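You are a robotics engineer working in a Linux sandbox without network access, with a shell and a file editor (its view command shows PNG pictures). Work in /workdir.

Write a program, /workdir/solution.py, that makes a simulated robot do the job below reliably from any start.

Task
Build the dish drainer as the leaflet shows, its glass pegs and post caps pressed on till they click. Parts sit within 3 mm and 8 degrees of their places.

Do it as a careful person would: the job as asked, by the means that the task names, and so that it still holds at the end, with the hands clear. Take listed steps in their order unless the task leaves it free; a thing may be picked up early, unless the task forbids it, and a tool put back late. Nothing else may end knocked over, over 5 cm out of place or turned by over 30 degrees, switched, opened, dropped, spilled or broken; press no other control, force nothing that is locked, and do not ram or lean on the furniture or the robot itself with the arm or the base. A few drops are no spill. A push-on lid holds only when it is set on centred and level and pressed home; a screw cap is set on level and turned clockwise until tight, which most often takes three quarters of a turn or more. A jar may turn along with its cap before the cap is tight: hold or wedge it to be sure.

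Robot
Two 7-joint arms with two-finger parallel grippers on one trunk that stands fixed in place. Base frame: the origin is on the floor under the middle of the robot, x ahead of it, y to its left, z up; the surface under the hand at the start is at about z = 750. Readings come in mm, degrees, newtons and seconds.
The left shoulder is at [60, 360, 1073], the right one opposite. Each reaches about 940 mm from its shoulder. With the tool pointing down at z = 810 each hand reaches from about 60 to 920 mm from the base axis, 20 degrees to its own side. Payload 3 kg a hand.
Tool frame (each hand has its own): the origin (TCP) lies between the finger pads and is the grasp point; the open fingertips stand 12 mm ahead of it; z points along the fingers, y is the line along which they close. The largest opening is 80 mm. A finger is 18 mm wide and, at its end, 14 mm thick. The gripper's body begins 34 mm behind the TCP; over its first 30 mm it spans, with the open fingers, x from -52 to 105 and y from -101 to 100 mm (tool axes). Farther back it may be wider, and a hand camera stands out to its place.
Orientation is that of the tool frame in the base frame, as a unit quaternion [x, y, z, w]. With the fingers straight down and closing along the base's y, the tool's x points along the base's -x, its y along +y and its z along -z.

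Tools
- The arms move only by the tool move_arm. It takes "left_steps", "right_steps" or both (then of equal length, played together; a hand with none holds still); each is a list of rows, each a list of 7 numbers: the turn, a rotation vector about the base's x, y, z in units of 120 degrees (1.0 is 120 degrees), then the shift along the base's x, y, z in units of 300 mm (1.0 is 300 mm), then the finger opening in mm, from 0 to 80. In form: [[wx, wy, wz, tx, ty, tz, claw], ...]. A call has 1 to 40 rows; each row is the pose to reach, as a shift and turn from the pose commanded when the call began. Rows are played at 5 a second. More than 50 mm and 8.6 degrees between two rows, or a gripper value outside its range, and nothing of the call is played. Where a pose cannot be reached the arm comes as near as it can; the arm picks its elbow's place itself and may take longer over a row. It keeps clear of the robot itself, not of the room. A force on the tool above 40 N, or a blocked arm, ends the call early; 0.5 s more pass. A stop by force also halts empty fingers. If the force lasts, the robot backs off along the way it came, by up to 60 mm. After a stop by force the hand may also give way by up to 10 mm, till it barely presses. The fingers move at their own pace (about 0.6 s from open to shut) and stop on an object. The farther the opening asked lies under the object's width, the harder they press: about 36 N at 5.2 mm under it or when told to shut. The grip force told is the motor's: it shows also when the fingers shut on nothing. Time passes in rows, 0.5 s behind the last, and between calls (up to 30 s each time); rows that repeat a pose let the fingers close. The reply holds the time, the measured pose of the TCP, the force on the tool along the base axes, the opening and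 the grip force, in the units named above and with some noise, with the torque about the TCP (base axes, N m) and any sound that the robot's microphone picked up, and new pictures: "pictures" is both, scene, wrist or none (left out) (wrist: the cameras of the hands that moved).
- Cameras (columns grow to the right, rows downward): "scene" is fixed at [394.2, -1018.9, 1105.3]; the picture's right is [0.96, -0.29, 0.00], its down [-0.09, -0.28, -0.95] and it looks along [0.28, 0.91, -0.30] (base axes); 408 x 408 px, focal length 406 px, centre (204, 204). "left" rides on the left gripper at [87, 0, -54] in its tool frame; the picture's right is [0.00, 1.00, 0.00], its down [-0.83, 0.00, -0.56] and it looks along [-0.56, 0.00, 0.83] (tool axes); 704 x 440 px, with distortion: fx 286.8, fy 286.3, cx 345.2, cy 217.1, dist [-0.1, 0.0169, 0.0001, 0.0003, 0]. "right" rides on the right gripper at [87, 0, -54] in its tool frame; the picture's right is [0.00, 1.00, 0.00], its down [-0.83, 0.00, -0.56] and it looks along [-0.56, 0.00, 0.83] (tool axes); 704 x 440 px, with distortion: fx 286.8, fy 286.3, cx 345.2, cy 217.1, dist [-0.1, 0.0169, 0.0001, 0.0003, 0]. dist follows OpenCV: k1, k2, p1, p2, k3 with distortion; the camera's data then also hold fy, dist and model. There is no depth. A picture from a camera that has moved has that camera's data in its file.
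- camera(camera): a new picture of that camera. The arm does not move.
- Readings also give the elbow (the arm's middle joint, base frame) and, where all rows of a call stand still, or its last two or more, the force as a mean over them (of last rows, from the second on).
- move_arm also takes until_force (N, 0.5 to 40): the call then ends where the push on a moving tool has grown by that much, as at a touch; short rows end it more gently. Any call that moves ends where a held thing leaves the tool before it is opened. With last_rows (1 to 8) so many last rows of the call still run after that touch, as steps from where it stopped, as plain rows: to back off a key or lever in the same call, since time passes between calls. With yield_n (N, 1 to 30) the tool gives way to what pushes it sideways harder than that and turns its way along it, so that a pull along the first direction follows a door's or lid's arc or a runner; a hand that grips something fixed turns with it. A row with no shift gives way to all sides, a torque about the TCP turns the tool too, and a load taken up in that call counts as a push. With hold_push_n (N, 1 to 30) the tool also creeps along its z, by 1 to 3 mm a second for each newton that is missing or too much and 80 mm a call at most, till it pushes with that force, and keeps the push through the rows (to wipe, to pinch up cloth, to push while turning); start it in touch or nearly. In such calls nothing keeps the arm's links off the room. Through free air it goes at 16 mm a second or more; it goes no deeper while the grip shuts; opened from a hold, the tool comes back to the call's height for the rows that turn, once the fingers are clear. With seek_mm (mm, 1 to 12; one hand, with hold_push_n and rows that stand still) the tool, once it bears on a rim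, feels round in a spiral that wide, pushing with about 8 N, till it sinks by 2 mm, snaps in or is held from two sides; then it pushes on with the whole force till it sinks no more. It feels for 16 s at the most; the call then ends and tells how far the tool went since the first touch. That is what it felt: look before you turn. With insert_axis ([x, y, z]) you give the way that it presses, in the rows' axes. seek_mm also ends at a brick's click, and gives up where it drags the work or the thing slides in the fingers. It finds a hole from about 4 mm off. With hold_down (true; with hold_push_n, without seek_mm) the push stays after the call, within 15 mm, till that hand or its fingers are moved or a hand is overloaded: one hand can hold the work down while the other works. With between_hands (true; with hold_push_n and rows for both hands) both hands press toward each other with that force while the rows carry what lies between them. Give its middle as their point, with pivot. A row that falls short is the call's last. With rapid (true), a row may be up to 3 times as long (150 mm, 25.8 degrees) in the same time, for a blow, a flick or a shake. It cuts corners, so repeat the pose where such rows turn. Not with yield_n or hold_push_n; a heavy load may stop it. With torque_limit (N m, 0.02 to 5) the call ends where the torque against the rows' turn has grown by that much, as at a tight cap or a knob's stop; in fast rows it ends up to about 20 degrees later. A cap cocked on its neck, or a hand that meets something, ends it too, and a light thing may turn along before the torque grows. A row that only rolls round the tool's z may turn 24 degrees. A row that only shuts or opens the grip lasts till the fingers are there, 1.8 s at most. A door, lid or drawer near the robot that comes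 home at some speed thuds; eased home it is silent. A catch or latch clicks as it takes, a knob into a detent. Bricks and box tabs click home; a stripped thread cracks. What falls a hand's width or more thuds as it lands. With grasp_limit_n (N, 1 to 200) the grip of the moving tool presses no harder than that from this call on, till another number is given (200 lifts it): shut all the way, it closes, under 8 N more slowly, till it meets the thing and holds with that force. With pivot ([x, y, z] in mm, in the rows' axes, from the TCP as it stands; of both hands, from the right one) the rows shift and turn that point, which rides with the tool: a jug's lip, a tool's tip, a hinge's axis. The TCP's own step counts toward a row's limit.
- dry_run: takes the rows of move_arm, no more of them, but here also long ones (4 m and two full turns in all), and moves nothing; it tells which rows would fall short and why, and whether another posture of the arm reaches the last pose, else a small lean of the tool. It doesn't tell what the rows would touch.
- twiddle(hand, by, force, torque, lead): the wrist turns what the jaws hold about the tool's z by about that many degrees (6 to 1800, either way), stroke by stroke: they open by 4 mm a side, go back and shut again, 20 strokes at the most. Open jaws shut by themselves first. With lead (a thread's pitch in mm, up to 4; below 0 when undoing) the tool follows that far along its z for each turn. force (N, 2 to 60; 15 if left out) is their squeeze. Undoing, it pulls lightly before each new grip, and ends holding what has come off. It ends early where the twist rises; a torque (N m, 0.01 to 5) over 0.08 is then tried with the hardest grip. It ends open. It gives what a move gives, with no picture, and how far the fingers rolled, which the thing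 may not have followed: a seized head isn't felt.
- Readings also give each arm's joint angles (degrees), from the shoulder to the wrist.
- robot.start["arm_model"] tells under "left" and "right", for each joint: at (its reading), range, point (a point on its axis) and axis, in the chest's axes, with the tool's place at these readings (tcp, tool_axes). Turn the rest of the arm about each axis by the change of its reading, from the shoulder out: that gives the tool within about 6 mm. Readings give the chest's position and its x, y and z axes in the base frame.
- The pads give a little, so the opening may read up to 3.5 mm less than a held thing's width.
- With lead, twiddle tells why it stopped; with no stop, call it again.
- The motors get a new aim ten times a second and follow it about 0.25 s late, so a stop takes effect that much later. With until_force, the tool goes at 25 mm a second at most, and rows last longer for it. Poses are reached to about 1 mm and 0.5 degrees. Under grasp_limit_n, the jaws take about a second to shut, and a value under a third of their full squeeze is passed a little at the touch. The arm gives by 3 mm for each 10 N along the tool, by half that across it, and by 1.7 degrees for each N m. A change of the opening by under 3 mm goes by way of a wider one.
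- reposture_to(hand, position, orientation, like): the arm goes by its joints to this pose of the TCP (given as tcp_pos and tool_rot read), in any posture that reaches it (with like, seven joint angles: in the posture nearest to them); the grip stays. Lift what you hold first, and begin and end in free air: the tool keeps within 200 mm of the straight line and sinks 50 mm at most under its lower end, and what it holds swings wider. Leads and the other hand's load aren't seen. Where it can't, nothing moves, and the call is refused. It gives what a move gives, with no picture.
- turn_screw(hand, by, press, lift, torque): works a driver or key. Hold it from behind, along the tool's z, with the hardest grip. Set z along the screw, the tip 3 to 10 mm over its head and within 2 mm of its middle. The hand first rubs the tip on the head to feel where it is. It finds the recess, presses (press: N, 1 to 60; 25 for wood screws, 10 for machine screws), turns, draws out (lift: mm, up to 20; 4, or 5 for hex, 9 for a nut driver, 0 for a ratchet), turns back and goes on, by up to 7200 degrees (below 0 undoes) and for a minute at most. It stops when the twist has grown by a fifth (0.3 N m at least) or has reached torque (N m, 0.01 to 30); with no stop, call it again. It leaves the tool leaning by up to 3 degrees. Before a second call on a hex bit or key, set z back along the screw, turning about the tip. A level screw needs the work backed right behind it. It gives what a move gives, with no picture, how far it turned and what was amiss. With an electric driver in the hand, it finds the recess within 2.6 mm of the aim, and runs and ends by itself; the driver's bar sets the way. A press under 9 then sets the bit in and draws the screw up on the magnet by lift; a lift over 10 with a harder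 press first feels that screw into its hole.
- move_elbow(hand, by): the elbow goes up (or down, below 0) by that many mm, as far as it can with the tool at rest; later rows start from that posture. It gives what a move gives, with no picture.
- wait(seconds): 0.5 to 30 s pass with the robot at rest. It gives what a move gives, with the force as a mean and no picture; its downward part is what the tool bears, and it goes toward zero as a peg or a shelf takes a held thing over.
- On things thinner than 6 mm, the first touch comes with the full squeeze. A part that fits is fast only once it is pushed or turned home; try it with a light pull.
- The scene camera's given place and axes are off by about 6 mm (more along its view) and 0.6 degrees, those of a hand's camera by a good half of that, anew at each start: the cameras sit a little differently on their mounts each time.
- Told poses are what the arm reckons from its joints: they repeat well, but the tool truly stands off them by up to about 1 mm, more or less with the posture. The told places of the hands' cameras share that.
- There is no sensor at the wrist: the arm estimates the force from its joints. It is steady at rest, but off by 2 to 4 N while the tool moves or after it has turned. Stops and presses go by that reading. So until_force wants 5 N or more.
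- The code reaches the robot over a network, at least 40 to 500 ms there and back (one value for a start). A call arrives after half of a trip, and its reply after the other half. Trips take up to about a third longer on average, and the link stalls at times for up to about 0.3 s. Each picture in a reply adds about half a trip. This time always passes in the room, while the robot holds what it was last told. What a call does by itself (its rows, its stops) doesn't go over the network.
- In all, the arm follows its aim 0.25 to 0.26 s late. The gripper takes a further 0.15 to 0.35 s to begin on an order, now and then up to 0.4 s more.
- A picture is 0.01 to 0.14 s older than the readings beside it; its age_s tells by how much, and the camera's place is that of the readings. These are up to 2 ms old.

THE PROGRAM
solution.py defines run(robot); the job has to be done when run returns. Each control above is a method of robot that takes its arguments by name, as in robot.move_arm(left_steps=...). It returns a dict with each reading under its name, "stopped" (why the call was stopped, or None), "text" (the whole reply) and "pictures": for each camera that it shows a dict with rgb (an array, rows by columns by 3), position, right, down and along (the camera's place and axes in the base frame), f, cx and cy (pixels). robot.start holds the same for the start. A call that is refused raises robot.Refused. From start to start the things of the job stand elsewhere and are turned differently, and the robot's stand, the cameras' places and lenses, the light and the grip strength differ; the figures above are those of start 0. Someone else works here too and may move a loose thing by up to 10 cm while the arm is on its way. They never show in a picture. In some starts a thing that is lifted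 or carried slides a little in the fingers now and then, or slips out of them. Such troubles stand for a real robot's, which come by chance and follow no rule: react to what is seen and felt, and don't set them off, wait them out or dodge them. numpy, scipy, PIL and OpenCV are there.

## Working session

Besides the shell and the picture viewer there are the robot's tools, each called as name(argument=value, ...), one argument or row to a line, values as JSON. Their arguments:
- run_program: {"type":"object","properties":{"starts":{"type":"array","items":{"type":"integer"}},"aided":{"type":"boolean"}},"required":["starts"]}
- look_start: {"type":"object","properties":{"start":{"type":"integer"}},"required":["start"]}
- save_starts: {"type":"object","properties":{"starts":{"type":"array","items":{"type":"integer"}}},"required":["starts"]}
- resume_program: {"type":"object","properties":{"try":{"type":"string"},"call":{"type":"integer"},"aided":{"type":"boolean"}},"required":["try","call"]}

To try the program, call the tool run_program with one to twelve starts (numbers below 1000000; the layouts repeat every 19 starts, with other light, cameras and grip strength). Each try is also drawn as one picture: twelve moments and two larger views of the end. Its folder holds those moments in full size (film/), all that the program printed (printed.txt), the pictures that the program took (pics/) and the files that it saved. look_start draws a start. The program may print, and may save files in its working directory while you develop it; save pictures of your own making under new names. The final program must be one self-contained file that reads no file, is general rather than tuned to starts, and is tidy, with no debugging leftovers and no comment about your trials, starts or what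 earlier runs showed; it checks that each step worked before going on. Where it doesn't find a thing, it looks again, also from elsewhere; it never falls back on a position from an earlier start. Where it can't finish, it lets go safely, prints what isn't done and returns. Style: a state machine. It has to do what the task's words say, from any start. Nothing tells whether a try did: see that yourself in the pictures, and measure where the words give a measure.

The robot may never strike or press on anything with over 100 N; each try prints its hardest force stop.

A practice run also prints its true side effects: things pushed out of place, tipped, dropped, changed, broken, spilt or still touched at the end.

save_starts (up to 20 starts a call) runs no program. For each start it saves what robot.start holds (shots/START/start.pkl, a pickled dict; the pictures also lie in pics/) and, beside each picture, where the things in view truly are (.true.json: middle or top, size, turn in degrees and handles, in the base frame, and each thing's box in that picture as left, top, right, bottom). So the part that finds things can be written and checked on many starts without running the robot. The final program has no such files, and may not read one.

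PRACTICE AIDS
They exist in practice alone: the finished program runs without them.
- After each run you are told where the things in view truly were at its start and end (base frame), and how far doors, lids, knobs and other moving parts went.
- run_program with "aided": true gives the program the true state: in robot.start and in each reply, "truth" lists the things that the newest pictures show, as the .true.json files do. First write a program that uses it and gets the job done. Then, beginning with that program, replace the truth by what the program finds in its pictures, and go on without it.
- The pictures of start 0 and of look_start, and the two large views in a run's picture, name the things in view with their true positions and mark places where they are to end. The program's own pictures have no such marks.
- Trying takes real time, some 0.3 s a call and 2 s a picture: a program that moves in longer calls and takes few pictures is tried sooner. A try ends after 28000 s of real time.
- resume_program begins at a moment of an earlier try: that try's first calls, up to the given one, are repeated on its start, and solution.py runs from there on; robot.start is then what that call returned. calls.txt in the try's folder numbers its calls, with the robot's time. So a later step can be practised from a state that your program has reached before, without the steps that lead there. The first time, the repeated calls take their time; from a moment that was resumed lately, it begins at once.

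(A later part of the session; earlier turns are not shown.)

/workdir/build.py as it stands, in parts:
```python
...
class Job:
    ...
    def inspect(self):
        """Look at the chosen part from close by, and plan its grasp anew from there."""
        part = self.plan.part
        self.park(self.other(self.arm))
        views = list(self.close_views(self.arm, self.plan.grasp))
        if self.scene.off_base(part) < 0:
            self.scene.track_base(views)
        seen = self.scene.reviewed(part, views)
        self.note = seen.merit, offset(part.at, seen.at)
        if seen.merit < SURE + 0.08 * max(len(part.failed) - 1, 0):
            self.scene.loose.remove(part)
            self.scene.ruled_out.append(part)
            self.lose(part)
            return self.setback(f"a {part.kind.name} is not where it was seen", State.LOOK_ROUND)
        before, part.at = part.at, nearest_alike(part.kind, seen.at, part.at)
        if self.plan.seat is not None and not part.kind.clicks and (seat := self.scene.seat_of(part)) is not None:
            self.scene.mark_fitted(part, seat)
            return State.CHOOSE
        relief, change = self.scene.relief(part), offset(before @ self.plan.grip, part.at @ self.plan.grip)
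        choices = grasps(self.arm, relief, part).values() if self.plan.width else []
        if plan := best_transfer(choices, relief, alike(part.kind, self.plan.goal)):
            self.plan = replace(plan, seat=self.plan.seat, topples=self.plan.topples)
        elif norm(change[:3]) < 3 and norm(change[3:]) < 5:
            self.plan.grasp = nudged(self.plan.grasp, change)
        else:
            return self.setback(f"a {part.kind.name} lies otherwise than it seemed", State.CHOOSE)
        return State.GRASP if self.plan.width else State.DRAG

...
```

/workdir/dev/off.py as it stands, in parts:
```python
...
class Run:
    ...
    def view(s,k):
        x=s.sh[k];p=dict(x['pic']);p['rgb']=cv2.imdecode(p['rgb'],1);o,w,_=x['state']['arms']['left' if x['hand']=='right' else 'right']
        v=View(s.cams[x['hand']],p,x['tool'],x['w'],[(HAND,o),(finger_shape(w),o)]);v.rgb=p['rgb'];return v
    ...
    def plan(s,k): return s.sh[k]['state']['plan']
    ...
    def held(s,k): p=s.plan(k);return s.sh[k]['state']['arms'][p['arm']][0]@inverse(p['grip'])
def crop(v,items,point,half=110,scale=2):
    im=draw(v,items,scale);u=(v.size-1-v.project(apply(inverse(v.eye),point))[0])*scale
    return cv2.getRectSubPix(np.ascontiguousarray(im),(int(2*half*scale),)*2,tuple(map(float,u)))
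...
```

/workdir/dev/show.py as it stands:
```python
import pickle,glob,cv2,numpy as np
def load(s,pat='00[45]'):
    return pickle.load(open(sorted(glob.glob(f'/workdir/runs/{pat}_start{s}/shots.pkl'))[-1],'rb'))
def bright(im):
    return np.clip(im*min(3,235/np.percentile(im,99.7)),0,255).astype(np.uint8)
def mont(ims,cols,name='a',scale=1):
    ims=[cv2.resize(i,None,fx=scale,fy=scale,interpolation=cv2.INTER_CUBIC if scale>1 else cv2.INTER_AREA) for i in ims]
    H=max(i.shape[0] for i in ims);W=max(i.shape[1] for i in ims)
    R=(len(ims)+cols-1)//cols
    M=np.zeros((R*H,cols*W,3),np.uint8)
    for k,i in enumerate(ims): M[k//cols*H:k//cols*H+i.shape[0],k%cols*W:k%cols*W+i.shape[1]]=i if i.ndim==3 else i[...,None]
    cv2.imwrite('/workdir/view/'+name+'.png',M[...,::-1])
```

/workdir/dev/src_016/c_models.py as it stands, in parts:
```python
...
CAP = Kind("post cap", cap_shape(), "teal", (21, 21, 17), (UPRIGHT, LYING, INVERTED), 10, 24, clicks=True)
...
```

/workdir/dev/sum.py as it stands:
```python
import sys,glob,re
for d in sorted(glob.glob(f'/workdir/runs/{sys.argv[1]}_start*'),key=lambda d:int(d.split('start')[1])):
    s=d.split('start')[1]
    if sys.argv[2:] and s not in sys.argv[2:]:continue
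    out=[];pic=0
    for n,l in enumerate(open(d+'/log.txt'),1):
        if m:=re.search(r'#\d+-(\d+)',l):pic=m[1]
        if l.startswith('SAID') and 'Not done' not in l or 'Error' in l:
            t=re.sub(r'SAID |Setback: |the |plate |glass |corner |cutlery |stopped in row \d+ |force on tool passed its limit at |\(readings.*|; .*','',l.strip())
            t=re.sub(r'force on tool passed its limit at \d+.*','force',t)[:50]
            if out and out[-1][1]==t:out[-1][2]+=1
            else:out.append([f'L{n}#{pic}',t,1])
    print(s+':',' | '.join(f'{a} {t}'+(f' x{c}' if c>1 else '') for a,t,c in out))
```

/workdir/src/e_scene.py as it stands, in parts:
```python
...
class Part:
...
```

run_program(
  starts=[122,123,124,125,126,127,128,129,130,131],
)

```text
start 122: the program ran to its end; ended at 2172 s after 1115 calls; force stops 0; side effects: none; picture: runs/017_start122/film.png
truly, at the start (base frame, mm): drainer base middle [673.0, 157.0, 766.0], turned 10.0 degrees; plate hoop middle [527.0, 397.0, 795.0], turned 0.0 degrees; plate hoop middle [572.0, 397.0, 795.0], turned 0.0 degrees; plate hoop middle [617.0, 397.0, 795.0], turned 0.0 degrees; plate hoop middle [662.0, 397.0, 795.0], turned 0.0 degrees; plate hoop middle [707.0, 397.0, 795.0], turned 0.0 degrees; cutlery cup middle [843.0, 440.0, 797.0], turned -6.0 degrees; corner post middle [525.0, 503.0, 817.0], turned 90.0 degrees; corner post middle [577.0, 503.0, 817.0], turned 90.0 degrees; corner post middle [629.0, 503.0, 817.0], turned 90.0 degrees; corner post middle [681.0, 503.0, 817.0], turned 90.0 degrees; long rail middle [646.0, -67.0, 772.0], turned -1.0 degrees; short rail middle [692.0, -187.0, 769.0], turned 77.0 degrees; long rail middle [645.0, -119.0,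 772.0], turned -1.0 degrees; short rail middle [526.0, -297.0, 765.0], turned 6.0 degrees; glass peg middle [733.0, 503.0, 798.0], turned 90.0 degrees
truly, at the end (base frame, mm): drainer base middle [673.0, 157.0, 766.0], turned 10.0 degrees; plate hoop middle [580.0, 141.0, 797.0], turned -170.0 degrees; plate hoop middle [613.0, 146.0, 797.0], turned -170.0 degrees; plate hoop middle [646.0, 153.0, 797.0], turned -170.0 degrees; plate hoop middle [678.0, 158.0, 797.0], turned -170.0 degrees; plate hoop middle [711.0, 164.0, 797.0], turned -170.0 degrees; cutlery cup middle [755.0, 198.0, 804.0], turned -32.0 degrees; corner post middle [530.0, 209.0, 819.0], turned -177.0 degrees; corner post middle [556.0, 59.0, 819.0], turned 25.0 degrees; corner post middle [816.0, 105.0, 820.0], turned 160.0 degrees; corner post middle [790.0, 255.0, 819.0], turned -126.0 degrees; long rail middle [686.0, 82.0, 851.0], turned 10.0 degrees; short rail middle [543.0, 134.0, 863.0], turned 10.0 degrees; long rail middle [660.0, 232.0, 851.0], turned 10.0 degrees; short rail middle [804.0, 180.0, 863.0], turned 10.0 degrees; glass peg middle [784.0, 136.0, 800.0], turned -50.0 degrees
rss 624 cpu 567 pics 275 fitted 20 setbacks 24

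start 123: the program ran to its end; ended at 2226 s after 1125 calls; force stops 0; side effects: none; picture: runs/017_start123/film.png
truly, at the start (base frame, mm): drainer base middle [577.0, 111.0, 766.0], turned 2.0 degrees; plate hoop middle [501.0, 334.0, 795.0], turned 5.0 degrees; plate hoop middle [546.0, 338.0, 795.0], turned 5.0 degrees; plate hoop middle [591.0, 342.0, 795.0], turned 5.0 degrees; plate hoop middle [635.0, 347.0, 795.0], turned 5.0 degrees; plate hoop middle [680.0, 351.0, 795.0], turned 5.0 degrees; cutlery cup middle [773.0, 399.0, 802.0], turned -126.0 degrees; corner post middle [489.0, 439.0, 817.0], turned 95.0 degrees; corner post middle [541.0, 444.0, 817.0], turned 95.0 degrees; corner post middle [593.0, 449.0, 817.0], turned 95.0 degrees; corner post middle [644.0, 454.0, 817.0], turned 95.0 degrees; long rail middle [591.0, -97.0, 772.0], turned 0.0 degrees; short rail middle [545.0, -221.0, 772.0], turned -90.0 degrees; long rail middle [624.0, -166.0, 772.0], turned 0.0 degrees; short rail middle [495.0, -348.0, 756.0], turned -74.0 degrees; glass peg middle [696.0, 459.0, 798.0], turned 95.0 degrees
truly, at the end (base frame, mm): drainer base middle [577.0, 112.0, 766.0], turned 3.0 degrees; plate hoop middle [483.0, 107.0, 797.0], turned -177.0 degrees; plate hoop middle [516.0, 109.0, 797.0], turned -177.0 degrees; plate hoop middle [615.0, 113.0, 797.0], turned 3.0 degrees; plate hoop middle [549.0, 110.0, 797.0], turned -177.0 degrees; plate hoop middle [582.0, 112.0, 797.0], turned -177.0 degrees; cutlery cup middle [664.0, 141.0, 804.0], turned -49.0 degrees; corner post middle [712.0, 42.0, 819.0], turned 146.0 degrees; corner post middle [448.0, 29.0, 819.0], turned -76.0 degrees; corner post middle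 [705.0, 194.0, 819.0], turned 33.0 degrees; corner post middle [442.0, 182.0, 819.0], turned 16.0 degrees; long rail middle [580.0, 36.0, 851.0], turned 3.0 degrees; short rail middle [708.0, 118.0, 863.0], turned -177.0 degrees; long rail middle [573.0, 188.0, 851.0], turned -178.0 degrees; short rail middle [444.0, 106.0, 863.0], turned 3.0 degrees; glass peg middle [651.0, 75.0, 800.0], turned -103.0 degrees
rss 624 cpu 382 pics 270 fitted 17 setbacks 17

start 124: the program ran to its end; ended at 1046 s after 579 calls; force stops 0; side effects: none; picture: runs/017_start124/film.png
truly, at the start (base frame, mm): drainer base middle [643.0, -80.0, 766.0], turned 177.0 degrees; plate hoop middle [478.0, 209.0, 795.0], turned -2.0 degrees; plate hoop middle [523.0, 207.0, 795.0], turned -2.0 degrees; plate hoop middle [568.0, 205.0, 795.0], turned -2.0 degrees; plate hoop middle [613.0, 203.0, 795.0], turned -2.0 degrees; plate hoop middle [658.0, 201.0, 795.0], turned -2.0 degrees; cutlery cup middle [668.0, 73.0, 794.0], turned 15.0 degrees; corner post middle [480.0, 315.0, 817.0], turned 88.0 degrees; corner post middle [532.0, 313.0, 817.0], turned 88.0 degrees; corner post middle [584.0, 311.0, 817.0], turned 88.0 degrees; corner post middle [636.0, 308.0, 817.0], turned 88.0 degrees; long rail middle [561.0, -230.0, 761.0], turned -3.0 degrees; short rail middle [542.0, -370.0, 772.0], turned -93.0 degrees; long rail middle [605.0, -315.0, 772.0], turned -3.0 degrees; short rail middle [622.0, -415.0, 770.0], turned 89.0 degrees; glass peg middle [688.0, 306.0, 798.0], turned 88.0 degrees
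truly, at the end (base frame, mm): drainer base middle [643.0, -80.0, 766.0], turned 176.0 degrees; plate hoop middle [736.0, -86.0, 797.0], turned -3.0 degrees; plate hoop middle [703.0, -83.0, 797.0], turned -3.0 degrees; plate hoop middle [671.0, -82.0, 797.0], turned -3.0 degrees; plate hoop middle [638.0, -79.0, 797.0], turned -3.0 degrees; plate hoop middle [605.0, -78.0, 797.0], turned 176.0 degrees; cutlery cup middle [553.0, -101.0, 804.0], turned 56.0 degrees; corner post middle [516.0, 4.0, 819.0], turned 42.0 degrees; corner post middle [770.0, -163.0, 820.0], turned 26.0 degrees; corner post middle [506.0, -147.0, 820.0], turned 117.0 degrees; corner post middle [779.0, -13.0, 819.0], turned -177.0 degrees; long rail middle [637.0, -156.0, 851.0], turned -4.0 degrees; short rail middle [542.0, -370.0, 772.0], turned -93.0 degrees; long rail middle [651.0, -97.0, 839.0], turned -21.0 degrees; short rail middle [622.0, -415.0, 770.0], turned 89.0 degrees; glass peg middle [540.0, -33.0, 800.0], turned 118.0 degrees
rss 635 cpu 139 pics 145 fitted 13 setbacks 10

start 125: the program ran to its end; ended at 1306 s after 663 calls; force stops 0; side effects: none; picture: runs/017_start125/film.png
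truly, at the start (base frame, mm): drainer base middle [683.0, 147.0, 766.0], turned -89.0 degrees; plate hoop middle [535.0, 388.0, 795.0], turned 1.0 degrees; plate hoop middle [580.0, 388.0, 795.0], turned 1.0 degrees; plate hoop middle [625.0, 389.0, 795.0], turned 1.0 degrees; plate hoop middle [670.0, 390.0, 795.0], turned 1.0 degrees; plate hoop middle [715.0, 390.0, 795.0], turned 1.0 degrees; cutlery cup middle [868.0, 360.0, 794.0], turned 19.0 degrees; corner post middle [532.0, 494.0, 817.0], turned 91.0 degrees; corner post middle [584.0, 495.0, 817.0], turned 91.0 degrees; corner post middle [635.0, 495.0, 817.0], turned 91.0 degrees; corner post middle [687.0, 496.0, 817.0], turned 91.0 degrees; long rail middle [655.0, -61.0, 772.0], turned 0.0 degrees; short rail middle [559.0, -313.0, 756.0], turned -76.0 degrees; long rail middle [655.0, -113.0, 772.0], turned 0.0 degrees; short rail middle [561.0, -178.0, 772.0], turned 111.0 degrees; glass peg middle [739.0, 496.0, 798.0], turned 91.0 degrees
truly, at the end (base frame, mm): drainer base middle [683.0, 147.0, 766.0], turned -89.0 degrees; plate hoop middle [680.0, 241.0, 797.0], turned -89.0 degrees; plate hoop middle [682.0, 175.0, 797.0], turned -88.0 degrees; plate hoop middle [681.0, 208.0, 797.0], turned -89.0 degrees; plate hoop middle [682.0, 142.0, 797.0], turned -89.0 degrees; plate hoop middle [683.0, 109.0, 797.0], turned -89.0 degrees; cutlery cup middle [710.0, 59.0, 804.0], turned -126.0 degrees; corner post middle [603.0, 277.0, 819.0], turned -41.0 degrees; corner post middle [762.0, 17.0, 819.0], turned 106.0 degrees; corner post middle [756.0, 281.0, 819.0], turned 62.0 degrees; corner post middle [609.0, 13.0, 820.0], turned 17.0 degrees; long rail middle [607.0, 145.0, 851.0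], turned 91.0 degrees; short rail middle [686.0, 15.0, 863.0], turned -89.0 degrees; long rail middle [759.0, 149.0, 851.0], turned -89.0 degrees; short rail middle [680.0, 279.0, 863.0], turned -89.0 degrees; glass peg middle [644.0, 74.0, 800.0], turned -59.0 degrees
rss 624 cpu 201 pics 152 fitted 20 setbacks 2

start 126: the program ran to its end; ended at 1678 s after 794 calls; force stops 0; side effects: none; picture: runs/017_start126/film.png
truly, at the start (base frame, mm): drainer base middle [630.0, 147.0, 766.0], turned -90.0 degrees; plate hoop middle [487.0, 413.0, 795.0], turned -6.0 degrees; plate hoop middle [532.0, 408.0, 795.0], turned -6.0 degrees; plate hoop middle [577.0, 403.0, 795.0], turned -6.0 degrees; plate hoop middle [621.0, 398.0, 795.0], turned -6.0 degrees; plate hoop middle [666.0, 393.0, 795.0], turned -6.0 degrees; cutlery cup middle [600.0, 630.0, 776.0], turned -18.0 degrees; corner post middle [497.0, 519.0, 817.0], turned 84.0 degrees; corner post middle [548.0, 513.0, 817.0], turned 84.0 degrees; corner post middle [600.0, 507.0, 817.0], turned 84.0 degrees; corner post middle [652.0, 502.0, 817.0], turned 84.0 degrees; long rail middle [605.0, -61.0, 772.0], turned 0.0 degrees; short rail middle [479.0, -245.0, 764.0], turned 28.0 degrees; long rail middle [628.0, -113.0, 772.0], turned -4.0 degrees; short rail middle [599.0, -308.0, 761.0], turned -159.0 degrees; glass peg middle [704.0, 496.0, 798.0], turned 84.0 degrees
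truly, at the end (base frame, mm): drainer base middle [630.0, 147.0, 766.0], turned -90.0 degrees; plate hoop middle [629.0, 242.0, 797.0], turned 90.0 degrees; plate hoop middle [630.0, 208.0, 797.0], turned -90.0 degrees; plate hoop middle [630.0, 175.0, 797.0], turned -90.0 degrees; plate hoop middle [630.0, 142.0, 797.0], turned -90.0 degrees; plate hoop middle [629.0, 109.0, 797.0], turned -90.0 degrees; cutlery cup middle [656.0, 60.0, 804.0], turned 58.0 degrees; corner post middle [554.0, 279.0, 819.0], turned 60.0 degrees; corner post middle [554.0, 15.0, 819.0], turned 135.0 degrees; corner post middle [705.0, 15.0, 819.0], turned 135.0 degrees; corner post middle [706.0, 279.0, 819.0], turned -26.0 degrees; long rail middle [554.0, 147.0, 851.0], turned -90.0 degrees; short rail middle [630.0, 279.0, 863.0], turned 90.0 degrees; long rail middle [706.0, 148.0, 851.0], turned 90.0 degrees; short rail middle [630.0, 15.0, 863.0], turned 90.0 degrees; glass peg middle [590.0, 41.0, 800.0], turned 123.0 degrees
rss 625 cpu 193 pics 178 fitted 20 setbacks 4

start 127: the program ran to its end; ended at 1431 s after 748 calls; force stops 0; side effects: none; picture: runs/017_start127/film.png
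truly, at the start (base frame, mm): drainer base middle [649.0, -4.0, 766.0], turned -91.0 degrees; plate hoop middle [506.0, 231.0, 795.0], turned 5.0 degrees; plate hoop middle [551.0, 235.0, 795.0], turned 5.0 degrees; plate hoop middle [596.0, 238.0, 795.0], turned 5.0 degrees; plate hoop middle [641.0, 242.0, 795.0], turned 5.0 degrees; plate hoop middle [686.0, 246.0, 795.0], turned 5.0 degrees; cutlery cup middle [477.0, 88.0, 794.0], turned 27.0 degrees; corner post middle [496.0, 337.0, 817.0], turned 95.0 degrees; corner post middle [548.0, 341.0, 817.0], turned 95.0 degrees; corner post middle [600.0, 345.0, 817.0], turned 95.0 degrees; corner post middle [651.0, 349.0, 817.0], turned 95.0 degrees; long rail middle [553.0, -198.0, 772.0], turned -3.0 degrees; short rail middle [526.0, -317.0, 772.0], turned -93.0 degrees; long rail middle [590.0, -262.0, 772.0], turned -3.0 degrees; short rail middle [493.0, -421.0, 761.0], turned 62.0 degrees; glass peg middle [703.0, 353.0, 798.0], turned 95.0 degrees
truly, at the end (base frame, mm): drainer base middle [648.0, -4.0, 766.0], turned -91.0 degrees; plate hoop middle [647.0, -42.0, 797.0], turned 89.0 degrees; plate hoop middle [648.0, -9.0, 797.0], turned -91.0 degrees; plate hoop middle [649.0, 23.0, 797.0], turned -91.0 degrees; plate hoop middle [650.0, 56.0, 797.0], turned -91.0 degrees; plate hoop middle [651.0, 90.0, 797.0], turned -91.0 degrees; cutlery cup middle [673.0, -92.0, 804.0], turned -23.0 degrees; corner post middle [569.0, -135.0, 819.0], turned 88.0 degrees; corner post middle [727.0, 126.0, 819.0], turned -152.0 degrees; corner post middle [575.0, 129.0, 819.0], turned -10.0 degrees; corner post middle [721.0, -138.0, 819.0], turned 179.0 degrees; long rail middle [725.0, -6.0, 851.0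], turned 89.0 degrees; short rail middle [646.0, -137.0, 863.0], turned -91.0 degrees; long rail middle [572.0, -2.0, 851.0], turned 89.0 degrees; short rail middle [651.0, 128.0, 863.0], turned -91.0 degrees; glass peg middle [606.0, -109.0, 800.0], turned 28.0 degrees
rss 629 cpu 219 pics 176 fitted 20 setbacks 6

start 128: the program ran to its end; ended at 2256 s after 845 calls; force stops 0; side effects: none; picture: runs/017_start128/film.png
truly, at the start (base frame, mm): drainer base middle [636.0, 5.0, 766.0], turned 90.0 degrees; plate hoop middle [535.0, 238.0, 795.0], turned 0.0 degrees; plate hoop middle [580.0, 238.0, 795.0], turned 0.0 degrees; plate hoop middle [625.0, 238.0, 795.0], turned 0.0 degrees; plate hoop middle [670.0, 237.0, 795.0], turned 0.0 degrees; plate hoop middle [715.0, 237.0, 795.0], turned 0.0 degrees; cutlery cup middle [570.0, 474.0, 794.0], turned -31.0 degrees; corner post middle [533.0, 344.0, 817.0], turned 90.0 degrees; corner post middle [585.0, 344.0, 817.0], turned 90.0 degrees; corner post middle [637.0, 344.0, 817.0], turned 90.0 degrees; corner post middle [689.0, 343.0, 817.0], turned 90.0 degrees; long rail middle [636.0, -201.0, 772.0], turned -2.0 degrees; short rail middle [615.0, -304.0, 772.0], turned -82.0 degrees; long rail middle [634.0, -253.0, 772.0], turned -2.0 degrees; short rail middle [577.0, -459.0, 760.0], turned 22.0 degrees; glass peg middle [741.0, 343.0, 798.0], turned 90.0 degrees
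truly, at the end (base frame, mm): drainer base middle [635.0, 4.0, 766.0], turned 90.0 degrees; plate hoop middle [635.0, -90.0, 797.0], turned 90.0 degrees; plate hoop middle [636.0, -57.0, 797.0], turned 89.0 degrees; plate hoop middle [636.0, 10.0, 797.0], turned 90.0 degrees; plate hoop middle [636.0, 42.0, 797.0], turned -90.0 degrees; plate hoop middle [635.0, -23.0, 797.0], turned -90.0 degrees; cutlery cup middle [610.0, 93.0, 804.0], turned 115.0 degrees; corner post middle [50.0, 178.0, 54.0], turned 42.0 degrees; corner post middle [712.0, 136.0, 819.0], turned 30.0 degrees; corner post middle [560.0, 137.0, 819.0], turned 30.0 degrees; corner post middle [710.0, -128.0, 819.0], turned 164.0 degrees; long rail middle [636.0, -201.0, 772.0], turned -2.0 degrees; short rail middle [615.0, -304.0, 772.0], turned -82.0 degrees; long rail middle [634.0, -253.0, 772.0], turned -2.0 degrees; short rail middle [577.0, -459.0, 760.0], turned 22.0 degrees; glass peg middle [677.0, 110.0, 800.0], turned -107.0 degrees
rss 669 cpu 1284 pics 239 fitted 11 setbacks 14

start 129: the program ran to its end; ended at 1418 s after 761 calls; force stops 0; side effects: none; picture: runs/017_start129/film.png
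truly, at the start (base frame, mm): drainer base middle [676.0, -11.0, 766.0], turned -94.0 degrees; plate hoop middle [537.0, 256.0, 795.0], turned -5.0 degrees; plate hoop middle [582.0, 252.0, 795.0], turned -5.0 degrees; plate hoop middle [627.0, 249.0, 795.0], turned -5.0 degrees; plate hoop middle [672.0, 245.0, 795.0], turned -5.0 degrees; plate hoop middle [716.0, 242.0, 795.0], turned -5.0 degrees; cutlery cup middle [787.0, 269.0, 802.0], turned 90.0 degrees; corner post middle [544.0, 362.0, 817.0], turned 85.0 degrees; corner post middle [595.0, 358.0, 817.0], turned 85.0 degrees; corner post middle [647.0, 353.0, 817.0], turned 85.0 degrees; corner post middle [699.0, 349.0, 817.0], turned 85.0 degrees; long rail middle [586.0, -232.0, 772.0], turned 7.0 degrees; short rail middle [665.0, -389.0, 770.0], turned 66.0 degrees; long rail middle [640.0, -288.0, 772.0], turned 0.0 degrees; short rail middle [526.0, -475.0, 766.0], turned -3.0 degrees; glass peg middle [751.0, 345.0, 798.0], turned 85.0 degrees
truly, at the end (base frame, mm): drainer base middle [675.0, -11.0, 766.0], turned -94.0 degrees; plate hoop middle [681.0, 83.0, 797.0], turned 86.0 degrees; plate hoop middle [677.0, 18.0, 797.0], turned -94.0 degrees; plate hoop middle [675.0, -16.0, 797.0], turned -94.0 degrees; plate hoop middle [680.0, 50.0, 797.0], turned 86.0 degrees; plate hoop middle [673.0, -49.0, 797.0], turned -94.0 degrees; cutlery cup middle [694.0, -101.0, 804.0], turned 18.0 degrees; corner post middle [761.0, 116.0, 819.0], turned -154.0 degrees; corner post middle [609.0, 126.0, 819.0], turned -154.0 degrees; corner post middle [589.0, -137.0, 819.0], turned 133.0 degrees; corner post middle [742.0, -148.0, 819.0], turned -169.0 degrees; long rail middle [752.0, -16.0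, 851.0], turned 86.0 degrees; short rail middle [686.0, 121.0, 863.0], turned -94.0 degrees; long rail middle [599.0, -5.0, 851.0], turned 86.0 degrees; short rail middle [665.0, -143.0, 863.0], turned -94.0 degrees; glass peg middle [630.0, -80.0, 800.0], turned -4.0 degrees
rss 625 cpu 203 pics 193 fitted 19 setbacks 11

start 130: the program ran to its end; ended at 1765 s after 741 calls; force stops 0; side effects: none; picture: runs/017_start130/film.png
truly, at the start (base frame, mm): drainer base middle [698.0, 87.0, 766.0], turned -168.0 degrees; plate hoop middle [527.0, 297.0, 795.0], turned 0.0 degrees; plate hoop middle [572.0, 297.0, 795.0], turned 0.0 degrees; plate hoop middle [617.0, 297.0, 795.0], turned 0.0 degrees; plate hoop middle [662.0, 297.0, 795.0], turned 0.0 degrees; plate hoop middle [707.0, 297.0, 795.0], turned 0.0 degrees; cutlery cup middle [796.0, 287.0, 802.0], turned -143.0 degrees; corner post middle [525.0, 403.0, 817.0], turned 90.0 degrees; corner post middle [577.0, 403.0, 817.0], turned 90.0 degrees; corner post middle [629.0, 403.0, 817.0], turned 90.0 degrees; corner post middle [681.0, 403.0, 817.0], turned 90.0 degrees; long rail middle [655.0, -161.0, 772.0], turned 0.0 degrees; short rail middle [498.0, -277.0, 764.0], turned -177.0 degrees; long rail middle [723.0, -212.0, 772.0], turned 174.0 degrees; short rail middle [563.0, -383.0, 762.0], turned -2.0 degrees; glass peg middle [733.0, 403.0, 798.0], turned 90.0 degrees
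truly, at the end (base frame, mm): drainer base middle [698.0, 87.0, 766.0], turned -168.0 degrees; plate hoop middle [579.0, 272.0, 771.0], turned 47.0 degrees; plate hoop middle [692.0, 86.0, 797.0], turned -168.0 degrees; plate hoop middle [725.0, 93.0, 797.0], turned -168.0 degrees; plate hoop middle [757.0, 101.0, 797.0], turned -168.0 degrees; plate hoop middle [789.0, 106.0, 797.0], turned -168.0 degrees; cutlery cup middle [616.0, 44.0, 804.0], turned -76.0 degrees; corner post middle [553.0, 134.0, 820.0], turned 57.0 degrees; corner post middle [811.0, 189.0, 819.0], turned -153.0 degrees; corner post middle [584.0, -15.0, 819.0], turned 57.0 degrees; corner post middle [842.0, 40.0, 819.0], turned 177.0 degrees; long rail middle [683.0, 162.0, 851.0], turned -168.0 degrees; short rail middle [827.0, 115.0, 863.0], turned -168.0 degrees; long rail middle [713.0, 13.0, 851.0], turned -168.0 degrees; short rail middle [569.0, 60.0, 863.0], turned 12.0 degrees; glass peg middle [619.0, 112.0, 800.0], turned 133.0 degrees
rss 627 cpu 232 pics 189 fitted 19 setbacks 5

start 131: the program ran to its end; ended at 2277 s after 800 calls; force stops 0; side effects: none; picture: runs/017_start131/film.png
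truly, at the start (base frame, mm): drainer base middle [534.0, -5.0, 766.0], turned 1.0 degrees; plate hoop middle [385.0, 256.0, 795.0], turned 1.0 degrees; plate hoop middle [430.0, 257.0, 795.0], turned 1.0 degrees; plate hoop middle [475.0, 258.0, 795.0], turned 1.0 degrees; plate hoop middle [520.0, 259.0, 795.0], turned 1.0 degrees; plate hoop middle [565.0, 260.0, 795.0], turned 1.0 degrees; cutlery cup middle [671.0, 170.0, 794.0], turned 87.0 degrees; corner post middle [380.0, 362.0, 817.0], turned 91.0 degrees; corner post middle [432.0, 363.0, 817.0], turned 91.0 degrees; corner post middle [484.0, 364.0, 817.0], turned 91.0 degrees; corner post middle [536.0, 366.0, 817.0], turned 91.0 degrees; long rail middle [524.0, -170.0, 756.0], turned -178.0 degrees; short rail middle [435.0, -434.0, 756.0], turned -99.0 degrees; long rail middle [555.0, -261.0, 772.0], turned 0.0 degrees; short rail middle [390.0, -331.0, 772.0], turned 102.0 degrees; glass peg middle [588.0, 367.0, 798.0], turned 91.0 degrees
truly, at the end (base frame, mm): drainer base middle [534.0, -5.0, 766.0], turned 1.0 degrees; plate hoop middle [506.0, -6.0, 797.0], turned -179.0 degrees; plate hoop middle [440.0, -7.0, 797.0], turned -179.0 degrees; plate hoop middle [473.0, -6.0, 797.0], turned -179.0 degrees; plate hoop middle [539.0, -6.0, 797.0], turned -179.0 degrees; plate hoop middle [572.0, -5.0, 797.0], turned -179.0 degrees; cutlery cup middle [622.0, 22.0, 804.0], turned 5.0 degrees; corner post middle [401.0, 69.0, 819.0], turned 151.0 degrees; corner post middle [664.0, 73.0, 819.0], turned 16.0 degrees; corner post middle [403.0, -83.0, 819.0], turned 16.0 degrees; corner post middle [614.0, 25.0, 823.0], turned 51.0 degrees; long rail middle [761.0, 365.0, 756.0], turned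 -120.0 degrees; short rail middle [435.0, -434.0, 756.0], turned -99.0 degrees; long rail middle [555.0, -261.0, 772.0], turned 0.0 degrees; short rail middle [390.0, -331.0, 772.0], turned 102.0 degrees; glass peg middle [640.0, -45.0, 800.0], turned -60.0 degrees
rss 645 cpu 1047 pics 245 fitted 11 setbacks 14
```

```bash
cd /workdir; cp -r src dev/src_017; python dev/sum.py 017 | sed 's/ slipped out of fingers/ SLIP/g; s/INJECTED [a-z ]*([^)|]*)\?/INJ/g; s/is not where it was seen/NOTSEEN/g; s/lies otherwise than it seemed/OTHERWISE/g'
```

```text
122: L30#30 INJECTED hoop [570.9 187.2 855.6] | L31#30 hoop SLIP | L34#50 no hoop is at hand | L37#66 a hoop NOTSEEN | L49#80 INJECTED peg [783.9 238.8 802.3] | L50#80 peg SLIP | L113#134 INJECTED post [527.6 355.3 803.7] | L114#134 post SLIP | L118#146 a post OTHERWISE x2 | L132#157 a post NOTSEEN x2 | L165#204 INJECTED short rail [709.2 -137.8 900.8] | L167#204 short rail SLIP | L179#219 left arm fell short | L181#221 row 1 steps farther than a row can x13
123: L34#34 INJECTED hoop [617.7 150.9 810.5] | L35#34 hoop SLIP | L42#43 a hoop NOTSEEN x2 | L55#61 hoop: fingers met something on way down | L108#104 post SLIP | L125#121 INJECTED long rail [575.6 149.4 902.4] | L126#121 long rail SLIP | L130#127 long rail: fingers shut to 27.9 mm | L133#130 long rail: fingers shut to 28.6 mm | L136#133 long rail: fingers shut to 0.0 mm | L138#134 a long rail NOTSEEN | L191#203 post cap SLIP | L207#228 post cap stopped 6 mm above its seat x2 | L215#230 post cap does not sit in its place | L218#232 a post cap NOTSEEN | L235#258 post cap SLIP x2 | L243#269 TIMECAP
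124: L68#59 INJECTED post [676.3 222.9 803.1] | L69#59 post SLIP | L73#64 post: fingers met something on way down x5 | L87#73 a post NOTSEEN | L91#78 a post OTHERWISE | L124#108 INJECTED long rail [637.1 -90.0 903.0] | L125#108 long rail SLIP | L127#112 A long rail was not found. | L129#128 no long rail is at hand | L130#128 A long rail was not found.
125: L30#33 INJECTED hoop [667.9 229.4 808.3] | L31#33 hoop SLIP | L82#75 INJECTED post [575.4 356.6 803.3] | L83#75 post SLIP
126: L46#46 INJECTED hoop [553.3 336.0 809.0] | L47#46 hoop SLIP | L66#66 INJECTED peg [643.0 272.5 854.6] | L67#66 peg SLIP | L112#104 INJECTED post [672.4 418.9 802.1] | L113#104 post SLIP | L128#120 INJECTED long rail [775.8 -97.7 901.5] | L130#120 long rail SLIP
127: L22#24 INJECTED hoop [606.8 222.2 851.5] | L23#24 hoop SLIP | L63#63 INJECTED peg [746.7 329.5 855.9] | L65#63 peg SLIP | L78#75 INJECTED cup [541.5 28.3 862.3] | L80#75 cup SLIP | L107#102 INJECTED post [614.1 320.5 802.0] | L108#102 post SLIP | L137#135 INJECTED short rail [650.9 128.0 903.9] | L138#135 short rail SLIP | L158#156 INJECTED post cap [745.9 -240.5 903.4] | L160#156 post cap SLIP
128: L16#19 INJECTED hoop [629.6 -27.6 851.7] | L17#19 hoop SLIP | L50#51 INJECTED peg [719.4 260.2 801.6] | L51#51 peg SLIP | L54#55 a peg OTHERWISE | L107#101 post SLIP | L113#123 post: fingers shut to 0.0 mm | L115#124 a post NOTSEEN x2 | L125#168 a post OTHERWISE x2 | L131#172 a post NOTSEEN | L141#199 no post is at hand | L144#207 a post NOTSEEN x3 | L157#238 TIMECAP
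129: L16#19 INJECTED hoop [672.5 225.1 794.2] | L17#19 hoop SLIP | L54#51 INJECTED peg [708.4 100.8 867.4] | L56#51 peg SLIP | L67#60 a cup OTHERWISE x2 | L111#100 INJECTED long rail [617.9 -133.8 906.9] | L112#100 long rail SLIP | L116#112 a long rail OTHERWISE | L120#115 long rail: fingers shut to 0.0 mm | L122#116 a long rail NOTSEEN | L161#167 INJECTED post cap [696.9 -60.3 909.4] | L163#167 post cap SLIP | L173#184 no post cap is at hand x2
130: L30#30 INJECTED hoop [540.3 282.0 849.7] | L31#30 hoop SLIP | L33#34 A hoop was not found. | L35#50 no hoop is at hand | L36#50 A hoop was not found. | L38#66 SKIPPED hoop | L100#121 INJECTED short rail [710.7 -24.6 903.7] | L101#121 short rail SLIP | L136#161 post cap: it has moved x2 | L148#170 a post cap NOTSEEN | L154#179 INJECTED post cap [663.0 -194.5 908.7] | L156#179 post cap SLIP
131: L10#15 INJECTED hoop [435.9 68.4 851.5] | L11#15 hoop SLIP | L83#77 INJECTED post [635.2 30.5 869.5] | L85#77 post SLIP | L93#86 no post is at hand | L96#94 a post NOTSEEN x2 | L106#122 a post OTHERWISE | L109#124 a post NOTSEEN x3 | L124#173 a post OTHERWISE | L127#175 a post NOTSEEN | L133#199 post: it has moved | L135#200 a post NOTSEEN x2 | L144#244 TIMECAP
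```

```bash
cd /workdir; sed -n '168,184p;193,197p' runs/017_start122/log.txt | sed 's/missing ([0 ]*)//; s/base .*//' | cut -c1-170; grep -n "" runs/017_start122/trace.txt | awk -F'[: ]' '$2>1800' | grep -v "^$" | awk '/recover/ && !s {s=NR} {a[NR]=$0} END {for(i=s-5;i<s+12;i++)print a[i]}' | cut -c1-210
```

```text
look_round #205-207 t1664 5s  (rail (648 -285 755) 2 0.90)  
choose  t1664 2s  == short rail left 5.49 [525.0 -297.5 764.6] -> [802.9 179.2 857.5] tilt 17 seat lean 11 15
inspect #208-209 t1678 1s (0.87 [-0.1 -1.1 0.1 -2.8 -0.0 -0.1])
grasp #210-210 t1690 0s (0.79)
align #211-212 t1707 2s (0.50 0.61 [-3.0 1.5 -0.8] 0.44 0.50 [1.1 1.5 0.0]) 
insert #213-214 t1714 0s (True [-0.5 -0.4 11.1 0.4 -0.1 -0.2] )
verify #215-215 t1721 0s (0.71 [-0.9 -1.0 0.1 -1.6 -0.1 0.1]) 
choose  t1721 0s  == short rail right 4.30 [648.4 -284.9 755.2] -> [543.5 134.5 856.3] tilt 2 seat lean 0 0
inspect #216-217 t1734 1s (0.85 [-0.8 0.4 0.8 0.5 -0.6 0.2])
grasp #218-218 t1746 0s (0.78)
align #219-219 t1761 1s (0.91 0.73 [0.7 -0.7 -0.3]) 
SAID Setback: the left arm fell short
align #220-221 t1773 1s (0.91 0.86 [-0.5 0.1 -0.9]) 
SAID Setback: row 1 steps farther than a row can; nothing moved
align #222-223 t1784 1s (0.93 0.80 [-0.1 -0.2 -0.7]) 
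SAID Setback: row 1 steps farther than a row can; nothing moved
align #224-225 t1795 1s (0.93 0.93 [-0.7 0.2 -0.7]) 
SAID Setback: row 1 steps farther than a row can; nothing moved
align #234-235 t1850 1s (0.93 0.69 [-2.6 0.7 -0.1]) 
SAID Setback: row 1 steps farther than a row can; nothing moved
align #236-237 t1861 1s (0.93 0.67 [0.2 1.9 0.3]) 
SAID Setback: row 1 steps farther than a row can; nothing moved
805:1800.30 carry r 3 [535.8 178.9 916.0] err [-0.3 -1.0 -0.0] [0.1 -0.4 0.1] F [0.1 -3.2 1.8] w 21.00 q (44 39 6 84 -5 56 -49)  
806:1801.30 align r 2 [535.4 177.9 916.0] err [0.1 0.0 0.3] [0.1 0.1 0.0] F [0.7 -2.5 0.2] w 21.00 q (44 39 6 84 -5 56 -49) {'pictures': 'wrist'} 
807:1803.80 align l 3 [727.5 182.7 1023.3] err [0.0 -0.3 0.1] [-0.2 -0.1 -0.2] F [-0.2 1.1 0.4] w 80.00 q (4 44 14 60 1 95 -150)  
808:1804.70 align l 2 [727.5 182.4 1023.4] err [0.2 0.1 -0.4] [0.0 -0.1 0.1] F [-0.6 1.0 0.4] w 80.00 q (4 44 14 60 1 94 -150) {'pictures': 'wrist'} 
809:1806.20 align l 32 [510.0 360.0 1010.0] err [217.8 -177.2 110.5] [-28.4 -4.4 -163.0] F [-0.4 0.4 -1.3] w 80.00 q (8 54 14 26 -1 117 -148)  ((left hand out of reach, approached as far as the arm can row 3 (r
810:1807.00 recover l 1 [727.8 182.8 1120.5] err [-0.3 0.3 -0.3] [0.1 0.1 0.1] F [-0.5 0.9 -1.5] w 80.00 q (8 54 14 26 -1 117 -148)  
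811:1807.80 recover l 1 [727.5 183.1 1120.2] err [0.1 0.0 0.0] [-0.0 -0.0 0.0] F [-0.6 0.9 -1.4] w 80.00 q (8 54 14 26 -1 117 -148)  
812:1808.50 recover r 1 [535.8 177.9 916.4] err [0.5 0.7 -0.1] [0.0 0.0 0.0] F [0.4 -3.1 0.3] w 21.00 q (44 40 6 84 -5 56 -49)  
813:1810.10 recover r 5 [536.3 178.6 980.0] err [-0.3 -0.1 -0.1] [-0.0 -0.0 -0.0] F [0.1 -3.2 1.1] w 21.00 q (43 35 7 81 -5 63 -49)  
814:1811.40 carry r 3 [535.8 178.9 916.0] err [0.1 -0.2 -0.1] [-0.2 -0.3 -0.3] F [-1.1 -2.4 3.6] w 21.00 q (43 40 7 84 -6 57 -48)  
815:1812.30 align r 2 [535.8 178.7 915.9] err [-0.3 -0.1 -0.3] [-0.0 0.0 0.1] F [0.0 -2.4 2.0] w 21.00 q (43 40 7 84 -6 57 -48) {'pictures': 'wrist'} 
816:1814.70 align l 3 [726.7 183.4 1022.6] err [-1.1 0.4 0.2] [-0.3 0.2 -0.2] F [0.6 0.2 -1.5] w 80.00 q (3 43 15 60 0 95 -150)  
817:1815.70 align l 2 [725.6 183.7 1022.8] err [0.1 -0.2 -0.2] [0.0 -0.1 0.0] F [1.5 0.6 -2.5] w 80.00 q (3 43 15 61 0 94 -150) {'pictures': 'wrist'} 
818:1817.20 align l 33 [510.0 360.0 1010.0] err [215.6 -176.5 113.7] [-28.7 -4.1 -162.9] F [-0.6 0.9 -0.6] w 80.00 q (7 53 15 29 -1 116 -148)  ((left hand out of reach, approached as far as the arm can row 3 (r
819:1818.00 recover l 1 [725.6 183.5 1123.7] err [-0.2 0.0 -0.2] [0.1 0.1 0.1] F [0.0 0.5 -0.1] w 80.00 q (7 53 15 29 -1 117 -148)  
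820:1818.70 recover l 1 [725.4 183.5 1123.5] err [0.0 0.1 0.0] [-0.0 -0.0 0.0] F [-0.3 0.5 -0.3] w 80.00 q (7 53 15 29 -1 117 -148)  
821:1819.50 recover r 1 [535.4 178.6 915.6] err [-0.0 -0.1 -0.0] [0.0 -0.0 -0.1] F [1.3 -2.3 1.3] w 21.00 q (43 40 7 84 -6 57 -48)  
```

```bash
cd /workdir; f() { sed -n "$2" runs/017_start$1/log.txt | sed 's/missing ([0 ]*)//; s/base .*//; s/stopped in row/row/; s/the held thing left the tool; the commanded pose is now the measured one//' | cut -c1-150; }; f 128 '104,116p'; echo; f 131 '80,97p'; echo; f 123 '200,242p' | grep -v "^grasp\|^verify"; cd dev; python mkcases.py 017 | tr '|' '\n' | grep "^ *\(124 109\|130 31\|131 78\|128 102\|122 31\|122 135\|129 168\|129 101\|123 122\|123 35\)"
```

```text
inspect #99-100 t896 1s (0.79 [0.3 0.1 0.2 0.0 0.0 -0.0])
grasp #101-101 t908 0s (0.80)
   ! left 912.00 None row 13 (left hand):  (547.50 58.40 904.40) 0.00
SAID Setback: the corner post slipped out of the fingers
   ! left 912.80 thud, thud  (548.20 60.90 904.90) 0.00
look_round #102-105 t930 35s  missing (0 0 0 1 0 0 0) 
search #106-121 t1063 148s  (post (563 161 768) 117 0.54)  
choose  t1063 4s  == corner post right 8.90 [562.5 160.8 768.2] -> [530.0 -435.5 768.0] tilt 117 DOWN89 lean 27 1
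inspect #122-123 t1104 20s (0.58 [-30.5 16.2 -1.5 15.4 25.2 3.7])
SAID Setback: corner post: the fingers shut to 0.0 mm
grasp #124-124 t1145 0s (0.36)
SAID Setback: a corner post is not where it was seen
inspect #125-126 t1150 18s (0.36 [-58.7 -15.8 53.8 -111.5 -20.5 -102.8])

choose  t709 0s  == corner post left 0.45 [536.5 365.6 817.4] -> [667.0 -79.7 759.7] tilt 0 seat lean 0 0
inspect #75-76 t716 1s (0.80 [0.2 0.1 -0.2 0.0 0.0 24.5])
grasp #77-77 t729 0s (0.82)
SAID INJECTED corner post [635.2 30.5 869.5]
   ! left 734.50 thud  (634.80 32.20 969.80) 14.30
SAID Setback: the corner post slipped out of the fingers
look_round #78-81 t753 51s  (post (773 -67 771) 98 0.67)  
choose  t753 4s  == corner post left 0.17 [484.7 364.3 817.5] -> [403.1 -83.4 759.8] tilt 0 seat lean 0 0
inspect #82-83 t792 1s (0.81 [0.0 -0.1 -0.3 0.0 0.0 4.1])
grasp #84-84 t806 0s (0.81)
align #85-85 t813 0s (0.92 0.88 [-0.0 2.9 -0.5]) 
insert  t821 0s (True [0.2 0.2 -0.1 0.1 -0.0 -0.0] )
verify #86-86 t827 0s (0.73 [-0.5 0.6 -0.2 0.4 -0.0 0.0]) 
SAID Setback: no corner post is at hand
search #87-94 t868 28s  (post (630 -451 755) 100 0.57)  
choose  t868 2s  == corner post right 0 [629.7 -451.4 755.1] -> [526.4 -450.7 765.2] tilt 100 DRAG lean 0 0
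SAID Setback: a corner post is not where it was seen
inspect #95-96 t905 15s (0.45 [10.0 -5.1 -1.3 -4.7 -7.6 -0.8])

set_down #219-219 t1818 0s (0.87 0.85 [-1.0 0.2 11.8] -4.69)
look_round #220-223 t1835 7s  ( cap (726 394 765) 0 0.86)  
choose  t1835 2s  == post cap right 2.30 [446.7 -279.6 766.1] -> [441.6 181.0 868.1] tilt 0 seat lean 15 15
inspect #224-225 t1857 2s (0.72 [0.4 1.0 0.2 0.0 0.0 0.0])
align #227-228 t1889 2s (0.60 0.75 [-18.8 12.4 -4.8] 0.56 0.64 [4.3 -0.2 2.5]) 
SAID Setback: the post cap stopped 6 mm above its seat
insert  t1899 0s (wiggle 6.24 True [0.4 0.5 6.2 0.4 -0.2 0.4] )
align #229-229 t1902 2s (0.56 0.58 [-14.1 8.0 -16.5] 0.56 0.58 [-14.1 8.0 -16.5]) 
SAID Setback: the post cap stopped 6 mm above its seat
insert  t1914 0s (wiggle 6.38 True [1.0 1.1 6.2 0.4 -0.2 0.2] )
align #230-230 t1916 2s (0.65 0.70 [-3.3 0.8 -16.2] 0.65 0.70 [-3.3 0.8 -16.2]) 
insert  t1928 0s (wiggle 6.37 True [0.6 0.9 5.3 0.2 -0.1 -0.1] )
   ! right 1929.80 thud  (439.10 188.50 890.90) 29.10
SAID Setback: the post cap does not sit in its place
choose  t1942 2s  == post cap left 0.43 [442.7 185.0 883.2] -> [441.9 182.6 869.3] tilt 0 seat lean 0 0
SAID Setback: a post cap is not where it was seen
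inspect #233-234 t1959 2s (0.34 [10.5 0.6 11.5 75.1 -58.7 -58.7]) 
look_round #235-238 t1974 8s  ( cap (645 258 757) 180 0.67)  
choose  t1974 10s  == post cap left 10.56 [645.1 258.2 757.2] -> [706.4 443.3 780.5] tilt 180 TOPPLE lean 15 51
inspect #239-240 t1999 1s (0.63 [-0.3 1.0 0.6 -2.0 0.6 -0.0])
set_down #242-242 t2021 0s (0.82 0.86 [-5.0 3.3 11.0] -3.74)
look_round #243-246 t2037 7s  ( cap (707 445 766) 86 0.80)  
choose  t2037 13s  == post cap left 2.36 [707.2 444.6 766.4] -> [541.0 525.0 760.3] tilt 86 TOPPLE lean 11 51
inspect #247-248 t2064 2s (0.74 [0.2 0.7 -1.0 0.4 2.1 0.0])
set_down #250-251 t2100 1s (0.56 0.70 [-4.9 1.6 9.3] 0.59 0.75 [-4.2 1.1 9.6] -5.23)
look_round #252-255 t2115 7s  ( cap (553 529 757) 0 0.73)  
choose  t2115 2s  == post cap right 1.35 [582.5 -382.5 758.3] -> [712.3 40.7 868.1] tilt 0 seat lean 0 0
inspect #256-257 t2136 2s (0.79 [0.5 -0.4 -0.3 0.0 -0.0 -2.3])
   ! right 2153.20 thud row 16 (right hand):  (651.00 -160.20 914.90) 0.00
SAID Setback: the post cap slipped out of the fingers
look_round #259-262 t2167 7s  ( cap (612 -278 767) 0 0.89)  
choose  t2167 2s  == post cap right 2.33 [612.3 -278.5 766.7] -> [713.4 42.0 868.9] tilt 0 seat lean 0 0
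inspect #263-264 t2183 1s (0.86 [0.3 0.0 -0.3 -0.0 -0.0 -19.0])
   ! right 2199.70 thud row 16 (right hand):  (692.80 -20.50 922.20) 0.00
SAID Setback: the post cap slipped out of the fingers
look_round #266-269 t2212 9s  ( cap (661 -130 767) 0 0.90)  
122 31 hoop 4 [563. 223.] ([571, 187, 810], 0, 0.76) 
 122 135 post 4 [527. 394.] ([584, 356, 775], 89, 0.77) 
 123 35 hoop 4 [607. 191.] ([607, 139, 792], 45, 0.8) 
 123 122 rail 4 [578. 114.] ([561, 147, 815], 45, 0.82) 
 124 109 rail 4 [ 632. -124.] None 
 128 102 post 4 [546.  98.] ([568, 158, 778], 141, 0.44) 
 129 101 rail 4 [ 622. -163.] ([584, -184, 809], 118, 0.59) 
 129 168  cap 4 [712. -94.] None 
 130 31 hoop 4 [533. 287.] None 
 131 78 post 4 [624.  68.] ([717, -477, 762], 8, 0.0) 
```

```bash
cd /workdir; sed -n '186,199p' runs/017_start123/log.txt | sed 's/missing ([0 ]*)//; s/base .*//' | cut -c1-140; head -1 runs/017_start123/log.txt | cut -c1-50;  sed -n 2p runs/017_start123/log.txt | grep -o "( cap.*"; sed -n '/^def cap_shape/,/^def /p' src/c_models.py; cd dev; cat > t1.py <<'E'
from off import *
R=Run('017_start123');ims=[]
for k in (224,225,226):
    p=R.plan(k);ims.append(crop(R.view(k),[],Part(CAP,p['at']).centre,45,2.5))
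for k in (227,228,229,230):
    ims.append(crop(R.view(k),[],Part(CAP,R.held(k)).centre,45 if k==228 else 75,2.5 if k==228 else 1.5))
ims.append(crop(R.view(231),[],Part(CAP,R.plan(231)['at']).centre,45,2.5))
mont(ims,4)
E
python t1.py
```

```text
verify #200-200 t1638 0s (0.81 [0.3 0.6 -0.1 0.1 0.3 -0.0]) 
choose  t1638 2s  == post cap left 2.87 [428.6 -179.4 757.4] -> [706.4 193.0 869.5] tilt 0 seat lean 15 15
inspect #201-202 t1654 2s (0.77 [-0.8 0.5 -0.8 0.0 0.0 0.0])
grasp #203-203 t1666 0s (0.76)
   ! left 1670.70 thud stopped in row 17 (left hand): the held thing left the tool; the commanded pose is now the measured one (581.60 27.50
SAID Setback: the post cap slipped out of the fingers
look_round #204-207 t1684 9s  ( cap (524 -45 756) 180 0.72)  
choose  t1684 11s  == post cap right 11.25 [523.7 -44.6 756.4] -> [582.9 -134.7 779.6] tilt 180 TOPPLE lean 15 54
inspect #208-209 t1718 2s (0.67 [0.9 0.8 -1.6 0.0 0.0 144.4])
grasp #210-210 t1730 0s (0.54)
set_down #211-211 t1742 0s (0.85 0.86 [-6.7 4.5 -7.1] -4.01)
look_round #212-215 t1760 9s  ( cap (580 -136 768) 90 0.88)  
choose  t1760 13s  == post cap left 2.41 [580.1 -136.3 768.2] -> [725.0 393.5 768.3] tilt 90 TOPPLE lean 15 51
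inspect #216-217 t1793 1s (0.86 [0.0 2.1 0.8 0.1 -1.0 -0.0])
INJECT ((plate hoop 1) (long rail 2))
( cap (447 -280 766) 0 0.82) ( cap (429 -179 757) 0 0.82) ( cap (635 -23 758) 0 0.79) ( cap (547 -49 758) 0 0.78) missing (0 0 0 0 0 0 0)
def cap_shape():
    shape = Shape(2)
    shape.lathe_outline([(10.3, 0.3), (10.35, 14), (7.5, 17.2)], GREENER)
    shape.ring((0, 0, 17.2), 7.5, ANY)
    shape.ring((0, 0, 0), 5, DARKER, -1, (0, -1))
    shape.cylinder(0, 0, 0.2, 14, 10.3)
    shape.cylinder(0, 0, 14, 17.2, 7.5)
    return shape


def cup_shape():
```

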